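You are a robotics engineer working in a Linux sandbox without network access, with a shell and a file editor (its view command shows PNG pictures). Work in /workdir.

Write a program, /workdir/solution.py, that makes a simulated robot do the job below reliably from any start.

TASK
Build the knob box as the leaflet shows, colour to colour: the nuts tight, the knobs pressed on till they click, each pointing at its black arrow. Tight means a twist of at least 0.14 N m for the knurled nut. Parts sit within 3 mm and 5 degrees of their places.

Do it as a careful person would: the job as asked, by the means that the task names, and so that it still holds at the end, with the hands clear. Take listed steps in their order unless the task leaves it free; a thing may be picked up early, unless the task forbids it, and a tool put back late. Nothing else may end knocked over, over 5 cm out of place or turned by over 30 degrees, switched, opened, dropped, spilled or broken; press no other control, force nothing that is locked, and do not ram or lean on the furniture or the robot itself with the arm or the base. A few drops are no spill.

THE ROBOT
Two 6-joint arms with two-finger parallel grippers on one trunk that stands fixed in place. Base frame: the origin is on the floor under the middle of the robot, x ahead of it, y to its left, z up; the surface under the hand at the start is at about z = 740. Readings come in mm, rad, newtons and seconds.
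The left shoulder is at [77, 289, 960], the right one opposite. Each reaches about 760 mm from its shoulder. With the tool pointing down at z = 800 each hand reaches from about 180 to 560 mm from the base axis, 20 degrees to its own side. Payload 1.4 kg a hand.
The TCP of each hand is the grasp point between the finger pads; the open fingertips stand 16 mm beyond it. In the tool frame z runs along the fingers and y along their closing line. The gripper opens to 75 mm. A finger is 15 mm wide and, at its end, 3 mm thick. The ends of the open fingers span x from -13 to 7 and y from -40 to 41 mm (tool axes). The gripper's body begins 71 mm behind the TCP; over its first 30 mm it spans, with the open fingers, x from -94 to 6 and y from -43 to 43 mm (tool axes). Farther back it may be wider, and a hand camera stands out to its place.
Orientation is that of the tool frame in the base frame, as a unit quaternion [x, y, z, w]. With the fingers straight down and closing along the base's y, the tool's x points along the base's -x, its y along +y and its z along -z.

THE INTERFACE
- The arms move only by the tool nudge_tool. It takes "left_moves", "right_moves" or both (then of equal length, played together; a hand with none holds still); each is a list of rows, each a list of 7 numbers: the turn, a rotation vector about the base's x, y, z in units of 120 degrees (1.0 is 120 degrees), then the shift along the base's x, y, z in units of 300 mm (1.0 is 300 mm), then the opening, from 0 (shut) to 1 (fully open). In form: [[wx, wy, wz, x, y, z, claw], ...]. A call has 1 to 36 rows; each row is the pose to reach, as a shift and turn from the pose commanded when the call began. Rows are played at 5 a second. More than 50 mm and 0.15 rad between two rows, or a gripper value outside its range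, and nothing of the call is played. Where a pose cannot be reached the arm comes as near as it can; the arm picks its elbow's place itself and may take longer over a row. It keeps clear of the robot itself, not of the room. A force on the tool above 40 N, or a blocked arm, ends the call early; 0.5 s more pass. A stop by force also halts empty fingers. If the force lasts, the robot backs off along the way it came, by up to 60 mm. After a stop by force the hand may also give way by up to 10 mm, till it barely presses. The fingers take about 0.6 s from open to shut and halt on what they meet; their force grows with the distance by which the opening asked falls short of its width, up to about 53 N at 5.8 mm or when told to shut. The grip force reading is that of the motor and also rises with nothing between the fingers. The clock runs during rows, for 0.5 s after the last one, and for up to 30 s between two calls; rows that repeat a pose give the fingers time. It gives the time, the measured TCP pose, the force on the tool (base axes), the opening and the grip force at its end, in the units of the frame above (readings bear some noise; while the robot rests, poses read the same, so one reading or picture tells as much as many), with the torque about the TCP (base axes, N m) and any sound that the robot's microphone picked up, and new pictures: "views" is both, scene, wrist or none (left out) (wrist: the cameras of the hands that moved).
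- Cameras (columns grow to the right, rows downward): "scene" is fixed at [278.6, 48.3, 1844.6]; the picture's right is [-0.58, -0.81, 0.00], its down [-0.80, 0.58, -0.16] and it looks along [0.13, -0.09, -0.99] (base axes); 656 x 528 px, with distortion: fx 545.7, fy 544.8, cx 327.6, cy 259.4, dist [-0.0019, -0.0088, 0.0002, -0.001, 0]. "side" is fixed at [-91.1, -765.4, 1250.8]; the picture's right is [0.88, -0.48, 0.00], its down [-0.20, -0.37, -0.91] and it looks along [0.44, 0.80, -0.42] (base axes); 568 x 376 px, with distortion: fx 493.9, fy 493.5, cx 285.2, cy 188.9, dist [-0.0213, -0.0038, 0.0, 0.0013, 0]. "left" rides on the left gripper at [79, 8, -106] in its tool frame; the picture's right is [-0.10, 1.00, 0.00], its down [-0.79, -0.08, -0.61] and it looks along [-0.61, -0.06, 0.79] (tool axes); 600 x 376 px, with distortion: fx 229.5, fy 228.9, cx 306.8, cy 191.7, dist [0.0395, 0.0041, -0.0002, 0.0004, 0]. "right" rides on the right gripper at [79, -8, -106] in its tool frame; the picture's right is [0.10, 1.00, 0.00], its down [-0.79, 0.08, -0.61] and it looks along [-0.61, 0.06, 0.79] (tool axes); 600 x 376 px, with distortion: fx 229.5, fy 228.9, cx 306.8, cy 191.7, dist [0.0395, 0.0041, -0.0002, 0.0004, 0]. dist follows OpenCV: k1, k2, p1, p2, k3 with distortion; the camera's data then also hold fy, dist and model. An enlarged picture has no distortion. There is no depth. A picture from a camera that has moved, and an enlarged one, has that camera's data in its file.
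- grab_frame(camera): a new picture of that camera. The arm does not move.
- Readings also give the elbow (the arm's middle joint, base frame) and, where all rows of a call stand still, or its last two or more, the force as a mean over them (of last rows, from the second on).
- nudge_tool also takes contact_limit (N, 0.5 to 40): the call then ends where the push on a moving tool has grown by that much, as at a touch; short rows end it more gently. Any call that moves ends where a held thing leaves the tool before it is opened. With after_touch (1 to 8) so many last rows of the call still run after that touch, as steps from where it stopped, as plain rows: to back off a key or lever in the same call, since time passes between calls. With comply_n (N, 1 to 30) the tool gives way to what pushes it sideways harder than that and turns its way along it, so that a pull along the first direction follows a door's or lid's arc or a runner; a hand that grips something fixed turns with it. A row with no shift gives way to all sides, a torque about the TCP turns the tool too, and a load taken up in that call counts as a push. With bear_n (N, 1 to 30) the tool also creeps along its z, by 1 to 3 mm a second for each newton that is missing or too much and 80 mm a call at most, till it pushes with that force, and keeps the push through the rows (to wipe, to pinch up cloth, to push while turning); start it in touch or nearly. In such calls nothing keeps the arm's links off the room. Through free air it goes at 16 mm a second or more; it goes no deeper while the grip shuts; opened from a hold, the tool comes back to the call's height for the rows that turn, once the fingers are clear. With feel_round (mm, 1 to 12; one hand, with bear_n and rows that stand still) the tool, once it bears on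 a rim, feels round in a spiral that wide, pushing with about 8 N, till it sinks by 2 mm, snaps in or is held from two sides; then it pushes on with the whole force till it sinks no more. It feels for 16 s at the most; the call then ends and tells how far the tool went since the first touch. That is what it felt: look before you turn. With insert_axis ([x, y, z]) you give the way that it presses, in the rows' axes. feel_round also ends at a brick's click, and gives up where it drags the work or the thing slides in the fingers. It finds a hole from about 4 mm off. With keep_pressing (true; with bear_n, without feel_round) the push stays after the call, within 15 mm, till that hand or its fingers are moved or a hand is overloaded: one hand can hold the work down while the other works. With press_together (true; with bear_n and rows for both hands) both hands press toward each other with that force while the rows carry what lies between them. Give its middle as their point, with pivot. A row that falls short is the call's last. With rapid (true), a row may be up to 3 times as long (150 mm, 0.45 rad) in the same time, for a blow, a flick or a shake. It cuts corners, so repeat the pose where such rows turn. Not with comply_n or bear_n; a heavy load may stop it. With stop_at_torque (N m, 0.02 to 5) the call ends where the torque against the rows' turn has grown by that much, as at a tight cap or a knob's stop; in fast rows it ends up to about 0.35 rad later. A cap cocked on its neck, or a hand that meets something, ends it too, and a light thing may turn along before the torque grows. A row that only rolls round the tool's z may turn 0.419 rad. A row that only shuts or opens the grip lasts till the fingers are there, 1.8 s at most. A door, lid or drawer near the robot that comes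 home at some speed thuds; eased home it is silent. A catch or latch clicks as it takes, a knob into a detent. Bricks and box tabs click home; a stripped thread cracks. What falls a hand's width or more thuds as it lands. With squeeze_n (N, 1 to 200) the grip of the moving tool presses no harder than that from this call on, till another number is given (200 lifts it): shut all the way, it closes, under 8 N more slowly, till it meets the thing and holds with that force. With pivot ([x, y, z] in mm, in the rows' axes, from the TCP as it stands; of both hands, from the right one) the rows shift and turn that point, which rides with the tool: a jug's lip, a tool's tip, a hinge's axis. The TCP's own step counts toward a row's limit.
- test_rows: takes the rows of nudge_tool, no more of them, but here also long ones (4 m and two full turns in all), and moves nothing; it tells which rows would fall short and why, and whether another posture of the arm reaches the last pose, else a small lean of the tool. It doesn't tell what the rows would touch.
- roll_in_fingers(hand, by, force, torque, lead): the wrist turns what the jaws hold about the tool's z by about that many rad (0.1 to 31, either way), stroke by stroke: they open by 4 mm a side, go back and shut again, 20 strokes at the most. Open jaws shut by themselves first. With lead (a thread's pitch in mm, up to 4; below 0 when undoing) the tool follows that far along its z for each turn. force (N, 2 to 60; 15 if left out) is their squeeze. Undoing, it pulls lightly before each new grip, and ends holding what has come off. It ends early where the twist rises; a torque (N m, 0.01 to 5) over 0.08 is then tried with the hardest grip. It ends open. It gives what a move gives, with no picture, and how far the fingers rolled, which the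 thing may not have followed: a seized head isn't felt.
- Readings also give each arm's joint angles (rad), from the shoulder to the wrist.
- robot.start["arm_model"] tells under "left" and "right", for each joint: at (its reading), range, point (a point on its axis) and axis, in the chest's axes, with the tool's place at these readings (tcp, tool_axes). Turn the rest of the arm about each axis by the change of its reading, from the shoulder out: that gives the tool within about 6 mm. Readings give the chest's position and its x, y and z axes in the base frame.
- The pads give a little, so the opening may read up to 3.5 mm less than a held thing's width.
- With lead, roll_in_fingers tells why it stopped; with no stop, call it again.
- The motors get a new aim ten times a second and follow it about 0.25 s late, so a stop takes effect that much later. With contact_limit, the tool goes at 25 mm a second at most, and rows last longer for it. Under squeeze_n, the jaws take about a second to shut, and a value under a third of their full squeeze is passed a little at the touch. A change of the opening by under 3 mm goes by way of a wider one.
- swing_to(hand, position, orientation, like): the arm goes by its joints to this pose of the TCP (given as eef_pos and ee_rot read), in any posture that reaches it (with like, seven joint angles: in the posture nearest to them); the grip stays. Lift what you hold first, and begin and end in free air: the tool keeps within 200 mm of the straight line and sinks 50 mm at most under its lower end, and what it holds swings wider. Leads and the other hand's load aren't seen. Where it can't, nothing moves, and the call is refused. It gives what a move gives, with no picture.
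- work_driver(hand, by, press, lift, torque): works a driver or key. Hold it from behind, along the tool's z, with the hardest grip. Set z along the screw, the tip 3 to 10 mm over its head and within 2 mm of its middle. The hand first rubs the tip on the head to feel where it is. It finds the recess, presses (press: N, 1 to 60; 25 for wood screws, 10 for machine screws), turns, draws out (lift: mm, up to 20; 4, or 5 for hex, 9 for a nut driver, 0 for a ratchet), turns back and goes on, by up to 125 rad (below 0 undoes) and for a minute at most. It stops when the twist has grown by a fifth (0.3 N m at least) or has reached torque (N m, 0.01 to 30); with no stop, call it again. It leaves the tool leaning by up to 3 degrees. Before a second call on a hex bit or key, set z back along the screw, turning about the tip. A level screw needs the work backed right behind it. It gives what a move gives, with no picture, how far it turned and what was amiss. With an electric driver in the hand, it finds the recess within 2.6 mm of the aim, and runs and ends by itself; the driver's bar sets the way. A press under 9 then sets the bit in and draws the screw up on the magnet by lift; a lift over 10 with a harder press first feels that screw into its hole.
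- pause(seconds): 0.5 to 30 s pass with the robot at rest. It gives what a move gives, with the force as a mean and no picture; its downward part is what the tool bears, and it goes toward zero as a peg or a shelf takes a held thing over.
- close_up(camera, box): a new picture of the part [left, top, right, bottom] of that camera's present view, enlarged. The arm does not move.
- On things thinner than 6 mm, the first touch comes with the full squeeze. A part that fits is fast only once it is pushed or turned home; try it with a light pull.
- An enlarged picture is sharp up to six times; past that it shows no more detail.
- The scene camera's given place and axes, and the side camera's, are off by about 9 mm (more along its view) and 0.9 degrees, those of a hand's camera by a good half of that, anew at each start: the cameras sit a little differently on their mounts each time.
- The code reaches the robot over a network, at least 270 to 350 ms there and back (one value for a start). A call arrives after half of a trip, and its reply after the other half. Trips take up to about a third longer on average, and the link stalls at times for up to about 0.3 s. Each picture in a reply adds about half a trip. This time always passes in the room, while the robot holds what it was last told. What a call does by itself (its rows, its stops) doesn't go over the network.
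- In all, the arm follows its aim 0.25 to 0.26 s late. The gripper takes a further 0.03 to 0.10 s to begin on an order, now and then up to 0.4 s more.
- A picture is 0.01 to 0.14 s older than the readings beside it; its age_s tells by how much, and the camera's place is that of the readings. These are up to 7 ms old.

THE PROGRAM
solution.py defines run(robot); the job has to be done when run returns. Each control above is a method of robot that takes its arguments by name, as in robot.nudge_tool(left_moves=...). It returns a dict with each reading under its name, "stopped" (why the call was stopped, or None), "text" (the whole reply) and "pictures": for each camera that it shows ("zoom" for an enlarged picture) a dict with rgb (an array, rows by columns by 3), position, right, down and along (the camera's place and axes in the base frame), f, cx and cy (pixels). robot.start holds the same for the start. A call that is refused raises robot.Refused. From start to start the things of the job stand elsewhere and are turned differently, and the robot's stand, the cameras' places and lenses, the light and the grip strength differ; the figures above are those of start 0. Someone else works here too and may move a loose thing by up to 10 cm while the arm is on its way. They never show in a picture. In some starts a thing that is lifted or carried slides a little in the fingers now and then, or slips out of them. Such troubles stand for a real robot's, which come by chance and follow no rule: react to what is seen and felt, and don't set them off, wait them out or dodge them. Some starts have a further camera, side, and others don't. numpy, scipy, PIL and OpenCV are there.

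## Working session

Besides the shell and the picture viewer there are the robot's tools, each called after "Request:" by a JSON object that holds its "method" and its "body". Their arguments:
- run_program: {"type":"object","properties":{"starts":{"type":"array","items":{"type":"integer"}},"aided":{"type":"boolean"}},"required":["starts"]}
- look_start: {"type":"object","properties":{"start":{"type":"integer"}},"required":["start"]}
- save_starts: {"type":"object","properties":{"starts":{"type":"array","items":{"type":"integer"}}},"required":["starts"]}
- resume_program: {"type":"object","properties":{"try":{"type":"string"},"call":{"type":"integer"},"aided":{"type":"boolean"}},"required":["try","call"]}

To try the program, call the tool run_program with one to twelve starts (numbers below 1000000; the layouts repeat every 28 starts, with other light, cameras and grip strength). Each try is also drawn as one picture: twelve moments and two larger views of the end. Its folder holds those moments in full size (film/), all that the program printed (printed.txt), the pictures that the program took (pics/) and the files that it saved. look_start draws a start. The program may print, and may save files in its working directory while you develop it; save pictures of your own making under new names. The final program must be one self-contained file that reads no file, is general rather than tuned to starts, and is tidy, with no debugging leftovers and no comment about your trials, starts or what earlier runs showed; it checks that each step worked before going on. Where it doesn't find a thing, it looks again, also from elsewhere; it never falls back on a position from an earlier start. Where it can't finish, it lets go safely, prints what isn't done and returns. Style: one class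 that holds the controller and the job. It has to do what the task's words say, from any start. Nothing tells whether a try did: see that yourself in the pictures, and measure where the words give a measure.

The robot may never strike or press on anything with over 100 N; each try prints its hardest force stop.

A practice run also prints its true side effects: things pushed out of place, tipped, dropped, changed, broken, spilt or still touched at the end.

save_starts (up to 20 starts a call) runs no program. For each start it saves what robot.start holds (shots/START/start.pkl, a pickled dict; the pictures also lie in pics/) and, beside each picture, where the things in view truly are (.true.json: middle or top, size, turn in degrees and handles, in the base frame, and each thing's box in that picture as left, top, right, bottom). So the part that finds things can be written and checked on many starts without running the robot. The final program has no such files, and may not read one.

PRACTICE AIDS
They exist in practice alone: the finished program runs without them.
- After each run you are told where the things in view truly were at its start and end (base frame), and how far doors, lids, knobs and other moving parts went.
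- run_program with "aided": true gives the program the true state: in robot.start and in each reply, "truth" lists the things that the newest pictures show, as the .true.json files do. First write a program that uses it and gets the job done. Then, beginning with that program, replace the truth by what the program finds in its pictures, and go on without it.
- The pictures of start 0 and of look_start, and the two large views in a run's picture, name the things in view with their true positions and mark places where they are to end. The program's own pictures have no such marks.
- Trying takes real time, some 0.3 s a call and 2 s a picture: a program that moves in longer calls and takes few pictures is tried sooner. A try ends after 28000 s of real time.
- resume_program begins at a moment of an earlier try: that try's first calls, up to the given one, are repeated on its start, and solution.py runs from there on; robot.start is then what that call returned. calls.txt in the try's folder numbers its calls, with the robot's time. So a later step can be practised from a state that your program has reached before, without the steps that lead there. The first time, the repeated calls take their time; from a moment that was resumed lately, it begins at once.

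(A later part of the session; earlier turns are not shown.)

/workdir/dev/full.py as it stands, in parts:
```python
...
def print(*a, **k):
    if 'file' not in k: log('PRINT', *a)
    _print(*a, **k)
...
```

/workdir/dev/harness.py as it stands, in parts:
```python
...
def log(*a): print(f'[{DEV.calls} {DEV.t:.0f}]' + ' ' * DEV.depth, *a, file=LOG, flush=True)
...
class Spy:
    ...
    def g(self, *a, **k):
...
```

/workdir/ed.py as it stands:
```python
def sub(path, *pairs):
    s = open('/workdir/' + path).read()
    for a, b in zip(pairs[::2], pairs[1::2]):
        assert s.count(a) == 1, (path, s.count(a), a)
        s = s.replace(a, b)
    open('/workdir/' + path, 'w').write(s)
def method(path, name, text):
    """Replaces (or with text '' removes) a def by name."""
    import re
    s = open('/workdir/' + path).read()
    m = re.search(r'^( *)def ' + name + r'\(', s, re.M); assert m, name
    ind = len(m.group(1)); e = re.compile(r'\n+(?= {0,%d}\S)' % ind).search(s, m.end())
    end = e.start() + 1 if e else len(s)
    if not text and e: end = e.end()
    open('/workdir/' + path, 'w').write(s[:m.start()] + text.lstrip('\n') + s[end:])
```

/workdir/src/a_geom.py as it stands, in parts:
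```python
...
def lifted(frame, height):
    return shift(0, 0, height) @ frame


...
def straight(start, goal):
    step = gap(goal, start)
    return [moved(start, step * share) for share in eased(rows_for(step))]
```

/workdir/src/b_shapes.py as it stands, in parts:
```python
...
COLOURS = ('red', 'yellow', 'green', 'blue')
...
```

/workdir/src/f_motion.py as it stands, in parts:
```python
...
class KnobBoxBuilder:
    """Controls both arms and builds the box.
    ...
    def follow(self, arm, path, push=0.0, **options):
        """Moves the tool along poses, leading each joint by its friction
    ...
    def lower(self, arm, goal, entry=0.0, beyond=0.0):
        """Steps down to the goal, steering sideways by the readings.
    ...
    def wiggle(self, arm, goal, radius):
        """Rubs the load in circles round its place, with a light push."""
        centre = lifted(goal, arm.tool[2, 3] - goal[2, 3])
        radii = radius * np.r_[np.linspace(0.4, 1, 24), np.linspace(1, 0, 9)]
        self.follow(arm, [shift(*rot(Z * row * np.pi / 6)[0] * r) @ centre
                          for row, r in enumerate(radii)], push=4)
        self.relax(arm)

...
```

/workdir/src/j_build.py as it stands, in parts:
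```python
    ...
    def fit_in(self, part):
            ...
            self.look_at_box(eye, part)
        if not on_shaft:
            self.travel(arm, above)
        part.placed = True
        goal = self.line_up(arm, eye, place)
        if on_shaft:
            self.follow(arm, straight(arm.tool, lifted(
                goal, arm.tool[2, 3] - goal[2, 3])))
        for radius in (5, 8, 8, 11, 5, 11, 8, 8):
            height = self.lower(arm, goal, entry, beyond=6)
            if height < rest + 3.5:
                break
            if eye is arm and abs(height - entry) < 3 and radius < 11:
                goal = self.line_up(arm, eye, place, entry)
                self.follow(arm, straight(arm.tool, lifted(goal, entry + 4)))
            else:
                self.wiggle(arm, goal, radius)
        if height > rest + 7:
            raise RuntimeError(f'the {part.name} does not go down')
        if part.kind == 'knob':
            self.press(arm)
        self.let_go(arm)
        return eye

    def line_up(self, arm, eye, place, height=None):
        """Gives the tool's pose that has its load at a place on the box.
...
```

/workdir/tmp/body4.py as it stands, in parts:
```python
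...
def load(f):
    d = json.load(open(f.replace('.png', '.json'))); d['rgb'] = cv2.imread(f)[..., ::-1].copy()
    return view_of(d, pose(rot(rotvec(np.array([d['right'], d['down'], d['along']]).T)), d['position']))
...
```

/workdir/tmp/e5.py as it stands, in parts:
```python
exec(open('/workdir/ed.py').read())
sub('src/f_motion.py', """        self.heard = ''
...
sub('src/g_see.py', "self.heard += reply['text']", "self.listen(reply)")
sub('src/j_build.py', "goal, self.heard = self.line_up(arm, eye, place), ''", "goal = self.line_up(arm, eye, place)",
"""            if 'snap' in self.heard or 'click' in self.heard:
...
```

Request:
{"method": "run_program", "body": {"starts": [70,63,56], "aided": true}}

```text
start 70: the program ran to its end; ended at 236 s after 190 calls; force stops 0; side effects: none; picture: runs/031_start70/film.png
truly, at the start (base frame, mm): knob box case middle [641.0, 144.0, 761.0], turned 100.0 degrees; red potentiometer middle [537.0, 479.0, 769.0], turned -131.0 degrees; yellow potentiometer middle [298.0, 247.0, 760.0], turned 35.0 degrees; green potentiometer middle [549.0, 356.0, 769.0], turned 25.0 degrees; blue potentiometer middle [334.0, 166.0, 760.0], turned -87.0 degrees; front panel middle [543.0, 165.0, 758.0], turned -90.0 degrees; knurled nut middle [415.0, 416.0, 753.0], turned -12.0 degrees; red knob middle [554.0, -13.0, 758.0], turned 55.0 degrees; knurled nut middle [425.0, 561.0, 744.0], turned -43.0 degrees; yellow knob middle [332.0, 59.0, 749.0], turned -161.0 degrees; knurled nut middle [437.0, -95.0, 753.0], turned -55.0 degrees; green knob middle [476.0, -41.0, 758.0], turned 76.0 degrees; knurled nut middle [536.0, -126.0, 753.0], turned -48.0 degrees; blue knob middle [503.0, 3.0, 758.0], turned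 -110.0 degrees; blue wiping cloth middle [525.0, -338.0, 754.0], its own corners [[651.0, -449.0, 741.0], [653.0, -258.0, 741.0], [401.0, -247.0, 741.0], [395.0, -406.0, 741.0]], 45% lying open; knob project board middle [555.0, 165.0, 748.0], turned -90.0 degrees
truly, at the end (base frame, mm): knob box case middle [641.0, 144.0, 761.0], turned 100.0 degrees; red potentiometer middle [537.0, 479.0, 769.0], turned -131.0 degrees; yellow potentiometer middle [298.0, 247.0, 760.0], turned 35.0 degrees; green potentiometer middle [549.0, 356.0, 769.0], turned 25.0 degrees; blue potentiometer middle [334.0, 166.0, 760.0], turned -87.0 degrees; front panel middle [543.0, 165.0, 758.0], turned -90.0 degrees; knurled nut middle [415.0, 416.0, 753.0], turned -12.0 degrees; red knob middle [554.0, -13.0, 758.0], turned 55.0 degrees; knurled nut middle [425.0, 561.0, 744.0], turned -43.0 degrees; yellow knob middle [332.0, 59.0, 749.0], turned -161.0 degrees; knurled nut middle [437.0, -95.0, 753.0], turned -55.0 degrees; green knob middle [476.0, -41.0, 758.0], turned 76.0 degrees; knurled nut middle [536.0, -126.0, 753.0], turned -48.0 degrees; blue knob middle [503.0, 3.0, 758.0], turned -110.0 degrees; blue wiping cloth middle [525.0, -338.0, 754.0], its own corners [[651.0, -449.0, 741.0], [653.0, -258.0, 741.0], [401.0, -247.0, 741.0], [395.0, -406.0, 741.0]], 45% lying open; knob project board middle [555.0, 165.0, 748.0], turned -90.0 degrees

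start 63: the program ran to its end; ended at 245 s after 199 calls; force stops 0; side effects: none; picture: runs/031_start63/film.png
truly, at the start (base frame, mm): knob box case middle [629.0, 41.0, 761.0], turned -91.0 degrees; red potentiometer middle [362.0, 144.0, 760.0], turned 132.0 degrees; yellow potentiometer middle [471.0, 165.0, 769.0], turned -45.0 degrees; green potentiometer middle [392.0, 335.0, 765.0], turned -142.0 degrees; blue potentiometer middle [610.0, 227.0, 769.0], turned 172.0 degrees; front panel middle [543.0, 65.0, 758.0], turned -90.0 degrees; knurled nut middle [460.0, 343.0, 753.0], turned -90.0 degrees; red knob middle [503.0, -155.0, 758.0], turned -55.0 degrees; knurled nut middle [603.0, 321.0, 753.0], turned 50.0 degrees; yellow knob middle [332.0, -35.0, 749.0], turned -127.0 degrees; knurled nut middle [447.0, -250.0, 753.0], turned -9.0 degrees; green knob middle [271.0, -59.0, 749.0], turned -27.0 degrees; knurled nut middle [558.0, -185.0, 753.0], turned 176.0 degrees; blue knob middle [484.0, -82.0, 758.0], turned -57.0 degrees; blue wiping cloth middle [525.0, -438.0, 754.0], its own corners [[651.0, -549.0, 741.0], [653.0, -358.0, 741.0], [401.0, -347.0, 741.0], [395.0, -506.0, 741.0]], 45% lying open; knob project board middle [555.0, 65.0, 748.0], turned -90.0 degrees
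truly, at the end (base frame, mm): knob box case middle [629.0, 41.0, 761.0], turned -91.0 degrees; red potentiometer middle [362.0, 144.0, 760.0], turned 132.0 degrees; yellow potentiometer middle [471.0, 165.0, 769.0], turned -45.0 degrees; green potentiometer middle [392.0, 335.0, 765.0], turned -142.0 degrees; blue potentiometer middle [610.0, 227.0, 769.0], turned 172.0 degrees; front panel middle [543.0, 65.0, 758.0], turned -90.0 degrees; knurled nut middle [460.0, 343.0, 753.0], turned -90.0 degrees; red knob middle [503.0, -155.0, 758.0], turned -55.0 degrees; knurled nut middle [603.0, 321.0, 753.0], turned 50.0 degrees; yellow knob middle [332.0, -35.0, 749.0], turned -127.0 degrees; knurled nut middle [447.0, -250.0, 753.0], turned -9.0 degrees; green knob middle [271.0, -59.0, 749.0], turned -27.0 degrees; knurled nut middle [558.0, -185.0, 753.0], turned 176.0 degrees; blue knob middle [484.0, -82.0, 758.0], turned -57.0 degrees; blue wiping cloth middle [525.0, -438.0, 754.0], its own corners [[651.0, -549.0, 741.0], [653.0, -358.0, 741.0], [401.0, -347.0, 741.0], [395.0, -506.0, 741.0]], 45% lying open

start 56: the program ran to its end; ended at 235 s after 186 calls; force stops 0; side effects: none; picture: runs/031_start56/film.png
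truly, at the start (base frame, mm): knob box case middle [257.0, -121.0, 752.0], turned 89.0 degrees; red potentiometer middle [619.0, -12.0, 769.0], turned 114.0 degrees; yellow potentiometer middle [454.0, 312.0, 769.0], turned -178.0 degrees; green potentiometer middle [474.0, 213.0, 769.0], turned -127.0 degrees; blue potentiometer middle [326.0, 101.0, 760.0], turned 108.0 degrees; front panel middle [543.0, 65.0, 758.0], turned -90.0 degrees; knurled nut middle [465.0, 375.0, 753.0], turned -90.0 degrees; red knob middle [565.0, -124.0, 758.0], turned 179.0 degrees; knurled nut middle [623.0, 304.0, 753.0], turned -105.0 degrees; yellow knob middle [446.0, -69.0, 758.0], turned -70.0 degrees; knurled nut middle [447.0, -211.0, 753.0], turned -90.0 degrees; green knob middle [445.0, -153.0, 758.0], turned -20.0 degrees; knurled nut middle [488.0, -259.0, 753.0], turned -144.0 degrees; blue knob middle [502.0, -105.0, 758.0], turned 129.0 degrees; blue wiping cloth middle [525.0, -438.0, 754.0], its own corners [[651.0, -549.0, 741.0], [653.0, -358.0, 741.0], [401.0, -347.0, 741.0], [395.0, -506.0, 741.0]], 45% lying open
truly, at the end (base frame, mm): knob box case middle [257.0, -121.0, 752.0], turned 89.0 degrees; red potentiometer middle [619.0, -12.0, 769.0], turned 114.0 degrees; yellow potentiometer middle [454.0, 312.0, 769.0], turned -178.0 degrees; green potentiometer middle [474.0, 213.0, 769.0], turned -127.0 degrees; blue potentiometer middle [326.0, 101.0, 760.0], turned 108.0 degrees; front panel middle [543.0, 65.0, 758.0], turned -90.0 degrees; knurled nut middle [465.0, 375.0, 753.0], turned -90.0 degrees; red knob middle [565.0, -124.0, 758.0], turned 179.0 degrees; knurled nut middle [623.0, 304.0, 753.0], turned -105.0 degrees; yellow knob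 middle [446.0, -69.0, 758.0], turned -70.0 degrees; knurled nut middle [447.0, -211.0, 753.0], turned -90.0 degrees; green knob middle [445.0, -153.0, 758.0], turned -20.0 degrees; knurled nut middle [488.0, -259.0, 753.0], turned -144.0 degrees; blue knob middle [502.0, -105.0, 758.0], turned 129.0 degrees; blue wiping cloth middle [525.0, -438.0, 754.0], its own corners [[651.0, -549.0, 741.0], [653.0, -358.0, 741.0], [401.0, -347.0, 741.0], [395.0, -506.0, 741.0]], 45% lying open
```

```bash
cd /workdir; cat > tmp/t6.py <<'EOF'
import re,glob,sys,numpy as np,pickle
np.set_printoptions(precision=1, suppress=True, linewidth=200)
for f in sorted(glob.glob(f'runs/{sys.argv[1]}_*/log.txt')):
    R={}
    for l in open(f):
        if 'Trace' in l or 'Error' in l: print(l)
        m=re.search(r'DESC (\d) (\w+) (.*)',l)
        if m:
            P=np.array([[float(x) for x in g.split()] for g in re.findall(r'\(([^)]*)\)',m.group(3))])
            a,b=P[-2:]; p=a+(b-a)*a[2]/(a[2]-b[2]); R.setdefault((m.group(2),m.group(1)),[]).append((np.hypot(*p[:2]),len(P)-1))
    for k in sorted(R): r=np.array(R[k]); print(f[9:16],k,r[:,0],'mean %.2f n %.1f'%tuple(r.mean(0)))
if len(sys.argv)>2:
  D=pickle.load(open(f'runs/{sys.argv[1]}_start70/data.pkl','rb'))
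  for (t0,a0),(t,a) in list(zip(D,D[1:]))[3:52]: print(t.ljust(5),'lag',(a[0][0]-a[0][1])*1000,'mv',(a[0][1]-a0[0][1])*1000)
EOF
python3 tmp/t6.py 031 1
```

```text
start56 ('first', '0') [0.7 1.4 1.1 0.8] mean 0.99 n 6.2
start56 ('first', '1') [0.7 1.1 1.  1. ] mean 0.95 n 5.5
start56 ('first', '2') [2.  2.4 1.3 1. ] mean 1.65 n 5.2
start56 ('peck', '0') [1.7 1.2 1.  1.4 1.9 2.5 1.3 1.8] mean 1.60 n 4.2
start56 ('peck', '1') [0.9 0.9 1.9 1.4 0.3 2.3 0.4 1.2] mean 1.17 n 1.9
start56 ('peck', '2') [0.6 0.9 1.7 0.8 1.3 0.3 2.  0.6] mean 1.04 n 2.1
start63 ('first', '0') [0.6 0.9 0.5 0.8] mean 0.70 n 6.5
start63 ('first', '1') [0.2 0.8 1.4 0.5] mean 0.72 n 6.0
start63 ('first', '2') [1.  0.5 0.9 2.3] mean 1.16 n 6.0
start63 ('peck', '0') [1.9 2.1 1.7 3.5 1.9 2.3 2.2 0.4] mean 2.01 n 4.5
start63 ('peck', '1') [1.  1.2 0.8 1.2 1.7 0.8 0.5 1.1] mean 1.03 n 2.2
start63 ('peck', '2') [0.1 1.3 0.9 1.8 0.3 1.9 1.2 1.6] mean 1.14 n 2.4
start70 ('first', '0') [1.1 1.  1.1 1.6] mean 1.18 n 6.2
start70 ('first', '1') [0.9 0.5 1.2 0.2] mean 0.71 n 6.0
start70 ('first', '2') [1.4 0.9 0.6 0.7] mean 0.89 n 6.2
start70 ('peck', '0') [0.9 1.9 2.1 0.9 1.6 2.2 2.7 1.1] mean 1.67 n 4.2
start70 ('peck', '1') [0.6 1.  1.2 0.3 2.2 1.2 1.1 1.1] mean 1.08 n 1.6
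start70 ('peck', '2') [1.3 1.  0.5 1.4 0.8 0.9 1.2 1.7] mean 1.11 n 2.1
go    lag [ 4.1 15.2  0.7  1.6  7.1  3.1] mv [169.6  42.4  50.2 -98.9   1.3 167.6]
first lag [ 1.9 11.9  7.6 -8.6  5.8  0.9] mv [ 2.  14.1  2.2 -7.9  1.7 -0. ]
first lag [ 0.1  8.4  8.5 -7.6  5.4 -1.5] mv [ -0.3  10.3   7.5 -17.8   0.   -0.3]
first lag [  0.1   6.8  14.3 -13.4   5.1  -3.9] mv [-2.7  4.7  1.9 -6.6  0.  -0.7]
first lag [ -1.    6.8  15.5 -16.2   4.7  -6.9] mv [  0.3   2.4   7.8 -10.2  -0.    0.3]
first lag [ 0.2  9.  -1.6  2.7  5.5 -1.3] mv [ -2.8   1.6  23.9 -31.   -1.1  -8.8]
up    lag [  1.8 -14.6 -16.8  11.8   4.1   4.2] mv [ 2.4 -1.7 -9.7 19.7  1.7  8.4]
peck  lag [  2.5  -4.2 -11.5   6.2   4.6   3.7] mv [-0.6 -2.6 -5.2 -5.  -1.2 -0.6]
peck  lag [ 1.  -2.5 -2.3  0.5  4.9  2.6] mv [ 2.2  2.5 -2.7 -2.6 -0.6  0.2]
peck  lag [ 1.1 -0.6  8.3 -8.4  5.   0.8] mv [-1.7  0.5 -0.8  0.3 -0.   0.3]
peck  lag [ 1.3  2.1  3.5 -2.9  5.1 -0.5] mv [ -0.5  -0.6  15.  -14.4  -0.   -0.5]
peck  lag [ 0.9  7.6  2.4 -0.4  2.9 -2.8] mv [ 0.6  0.8  4.6 -8.7  2.2  0.6]
up    lag [ -1.9 -13.6 -11.6   6.5  -5.2  -7.8] mv [  1.   -1.2 -16.1  35.7  -4.9  -3. ]
peck  lag [-1.7 -8.2 -4.7 -5.5 -4.6 -8.5] mv [-2.7  1.  -4.7  0.9 -0.6 -0.7]
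peck  lag [ -1.4  -2.9  -0.6 -10.7  -3.   -8.4] mv [-1.  -0.9  1.6 -6.2 -1.2 -1. ]
peck  lag [-2.  -0.3  7.2 -9.6 -4.2 -9.2] mv [  0.5   1.3  -0.9 -11.    2.1   0.5]
peck  lag [-2.6  1.5  9.6 -6.1 -3.6 -9.9] mv [  0.2  -0.8   9.8 -11.7  -0.6   0.2]
peck  lag [-5.3  4.   5.5 -3.7 -4.5 -8.4] mv [ 1.8  0.9 12.9 -8.2  1.2 -2.2]
go    lag [ -6.  -18.9  -8.3   7.7  -0.9  -3. ] mv [-172.7  -64.8 -104.6  186.    -4.4 -172.7]
go    lag [ 5.3 14.6  4.3 -4.2  7.4  8.3] mv [172.8  33.1  54.1 -95.5   6.1 174.8]
first lag [ 5.3 14.8  3.8 -5.6  8.5  8.3] mv [  0.    8.9  12.8 -20.   -1.1   0. ]
first lag [ 6.1 13.9  2.1 -3.   8.5  9.4] mv [  0.4   9.5   7.1 -16.6   0.    0.4]
first lag [ 7.4 13.1  5.2 -5.3  9.5 11.1] mv [-0.4  6.5  1.6 -8.1  0.  -0.4]
first lag [ 7.2 18.3 -0.4 -2.7  6.7  3.3] mv [  1.4  -1.4  12.  -12.8   3.9   9.4]
first lag [ 5.5  9.7 -6.8 -8.  -6.4 -3.9] mv [  1.7  16.   -1.9  -1.3  -6.  -12.3]
first lag [-4.5 11.6  6.7 -4.2  6.2  3. ] mv [ -6.4   1.4   3.8 -23.6   4.9   7.6]
up    lag [ -5.4 -12.2 -13.8  10.8  -3.7  -9.6] mv [  0.5 -12.5  -1.3  23.8   0.6  -1.5]
peck  lag [-3.4 15.6  9.  -2.2 -5.1 -8.4] mv [ -1.6   3.4   0.9 -15.8  -6.8  -1.6]
peck  lag [ 4.7 10.   6.3 -5.   6.8 -5. ] mv [ 4.9 11.   6.2  0.5  5.1 -5.2]
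up    lag [  5.5 -16.6  -7.    3.9   4.7   3.4] mv [ -0.1 -10.  -13.8  22.2   1.1   7.9]
peck  lag [ 2.  14.2  5.6 -4.  -7.9 -6. ] mv [  2.9   0.2  10.7 -20.4  -3.4  -5.1]
peck  lag [-3.6 15.1 -2.2 -0.8 -2.5 -0.6] mv [ -7.4   5.3  10.9 -10.6  -6.1  -5.4]
go    lag [ -6.1 -13.1 -15.7  10.6   6.4  -5.1] mv [-168.5  -77.3  -95.6  175.3    8.7 -166.5]
go    lag [ 8.5 11.4  7.3 -7.9  2.4  7.5] mv [169.5  42.2  43.7 -88.9   1.3 173.5]
first lag [ 6.  14.4  0.5 -3.  -6.8  3.5] mv [  7.4   5.8  19.  -28.1  -5.    5.4]
first lag [-4.9 18.2 -1.2 -4.  -6.8 -5.9] mv [ -7.1   6.5   3.8 -10.3  -0.   -7.1]
first lag [-4.7 17.5 -0.3 -3.1 -6.8 -6.3] mv [-1.6  8.   1.7 -9.8 -0.   0.4]
first lag [  6.2  10.9   4.3 -10.6  -4.7  -4.2] mv [ 6.  10.8  1.8 -2.  -2.1 -2.1]
first lag [ 3.7 11.9  0.3 -4.1  6.3  5.7] mv [  2.5  -0.9  15.5 -27.3   6.    2.5]
first lag [-7.2 18.   0.3 -6.2 -4.4  3.7] mv [-5.7 -0.   2.2 -3.8 -6.1  4.3]
first lag [-4.  14.8  1.9 -8.4  5.5 -5.2] mv [-5.7 11.1 -0.8 -1.5  6.2 -5.7]
up    lag [  3.6  -9.7 -14.7   7.6   0.3  -1.7] mv [  9.  -18.6  -5.1  23.7  -0.    1. ]
peck  lag [ -4.   18.9 -15.8   0.4  -7.3  -0.3] mv [ -5.4   1.2   1.1 -18.9  -3.5  -1.4]
peck  lag [ -3.1  15.5 -11.7   6.4  -1.3   0.9] mv [-0.9 12.4 -4.   4.5 -6.   9.1]
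peck  lag [ 3.9 14.1  1.6 -1.8  7.9 -4.2] mv [ 6.1  3.1 16.  -9.2  7.8 -9.9]
up    lag [  4.9 -13.4 -16.9   7.3   8.5   2.7] mv [ -2.3 -13.  -10.8  23.8  -0.    5.7]
peck  lag [  3.7  17.3 -13.5  -1.8   5.7  -7.6] mv [  3.7   1.7  -3.4 -22.1   3.7  -2.3]
peck  lag [-5.8 13.9  3.2  5.5 -1.9 -4.4] mv [ -4.8  10.1   9.5   4.3 -10.9  -4.8]
go    lag [ 5.3 10.8 -8.1 -0.1  5.1 -4.2] mv [  59.4   28.7 -269.6  239.3    9.6 -988.3]
```

```bash
cd /workdir && cat > tmp/e6.py <<'EOF'
exec(open('/workdir/ed.py').read())
sub('src/j_build.py', """        for radius in (5, 8, 8, 11, 5, 11, 8, 8):
            height = self.lower(arm, goal, entry, beyond=6)
            if height < rest + 3.5:
                break
            if eye is arm and abs(height - entry) < 3 and radius < 11:
                goal = self.line_up(arm, eye, place, entry)
                self.follow(arm, straight(arm.tool, lifted(goal, entry + 4)))
            else:
                self.wiggle(arm, goal, radius)
""", """        height = self.lower(arm, goal, entry, beyond=6)
        for radius in (5, 8, 11, 8, 11, 5, 13, 8, 11):
            if height < rest + 3.5:
                break
            if eye is arm and abs(height - entry) < 3 and radius < 11:
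                goal = self.line_up(arm, eye, place, entry)
                above = lifted(goal, entry + 20)
                self.follow(arm, straight(arm.tool, above)
                            + straight(above, lifted(above, -8)))
            else:
                self.wiggle(arm, goal, radius)
            height = self.lower(arm, goal, entry, beyond=6)
""")
EOF
python3 tmp/e6.py; for f in runs/0*/log.txt; do awk -v f=$f '/ pick /{p=$(NF-1)" "$NF; n++; t=$2} /grip .*\(0, /{g=$2} /NOTE.*held thing left/{print f, "pick#" n, p, "gripped", g, "left", $2, $7,$8}' $f; done | cut -c1-150
```

```text
runs/016_start3/log.txt pick#  gripped 581] left 587] row 27
runs/023_start7/log.txt pick#5 pick case gripped  left 438] row 9
runs/025_start1/log.txt pick#10 red nut gripped 634] left 636] row 9
runs/025_start15/log.txt pick#7 blue pot gripped 444] left 451] row 1
runs/025_start7/log.txt pick#3 pick case gripped 208] left 217] row 5
runs/028_start11/log.txt pick#10 green knob gripped 693] left 703] row 11
runs/028_start11/log.txt pick#26 pick panel gripped 2727] left 2800] row 1
runs/029_start56/log.txt pick#1 blue pot gripped 127] left 131] row 1
```

```bash
cd /workdir && cat > dev/short.py <<'EOF'
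_init = KnobBoxBuilder.__init__
def init(self, robot):
    _init(self, robot); self.dev_done = ['tighten %s nut' % c for c in COLOURS[1:]]
KnobBoxBuilder.__init__ = init
EOF
DROPS="'case','blue pot','panel','red nut','red knob'" SEED=1 CAP=4800 EXTRA=dev/short.py ./mk "mount red knob"
```

```text
2219 solution.py
```

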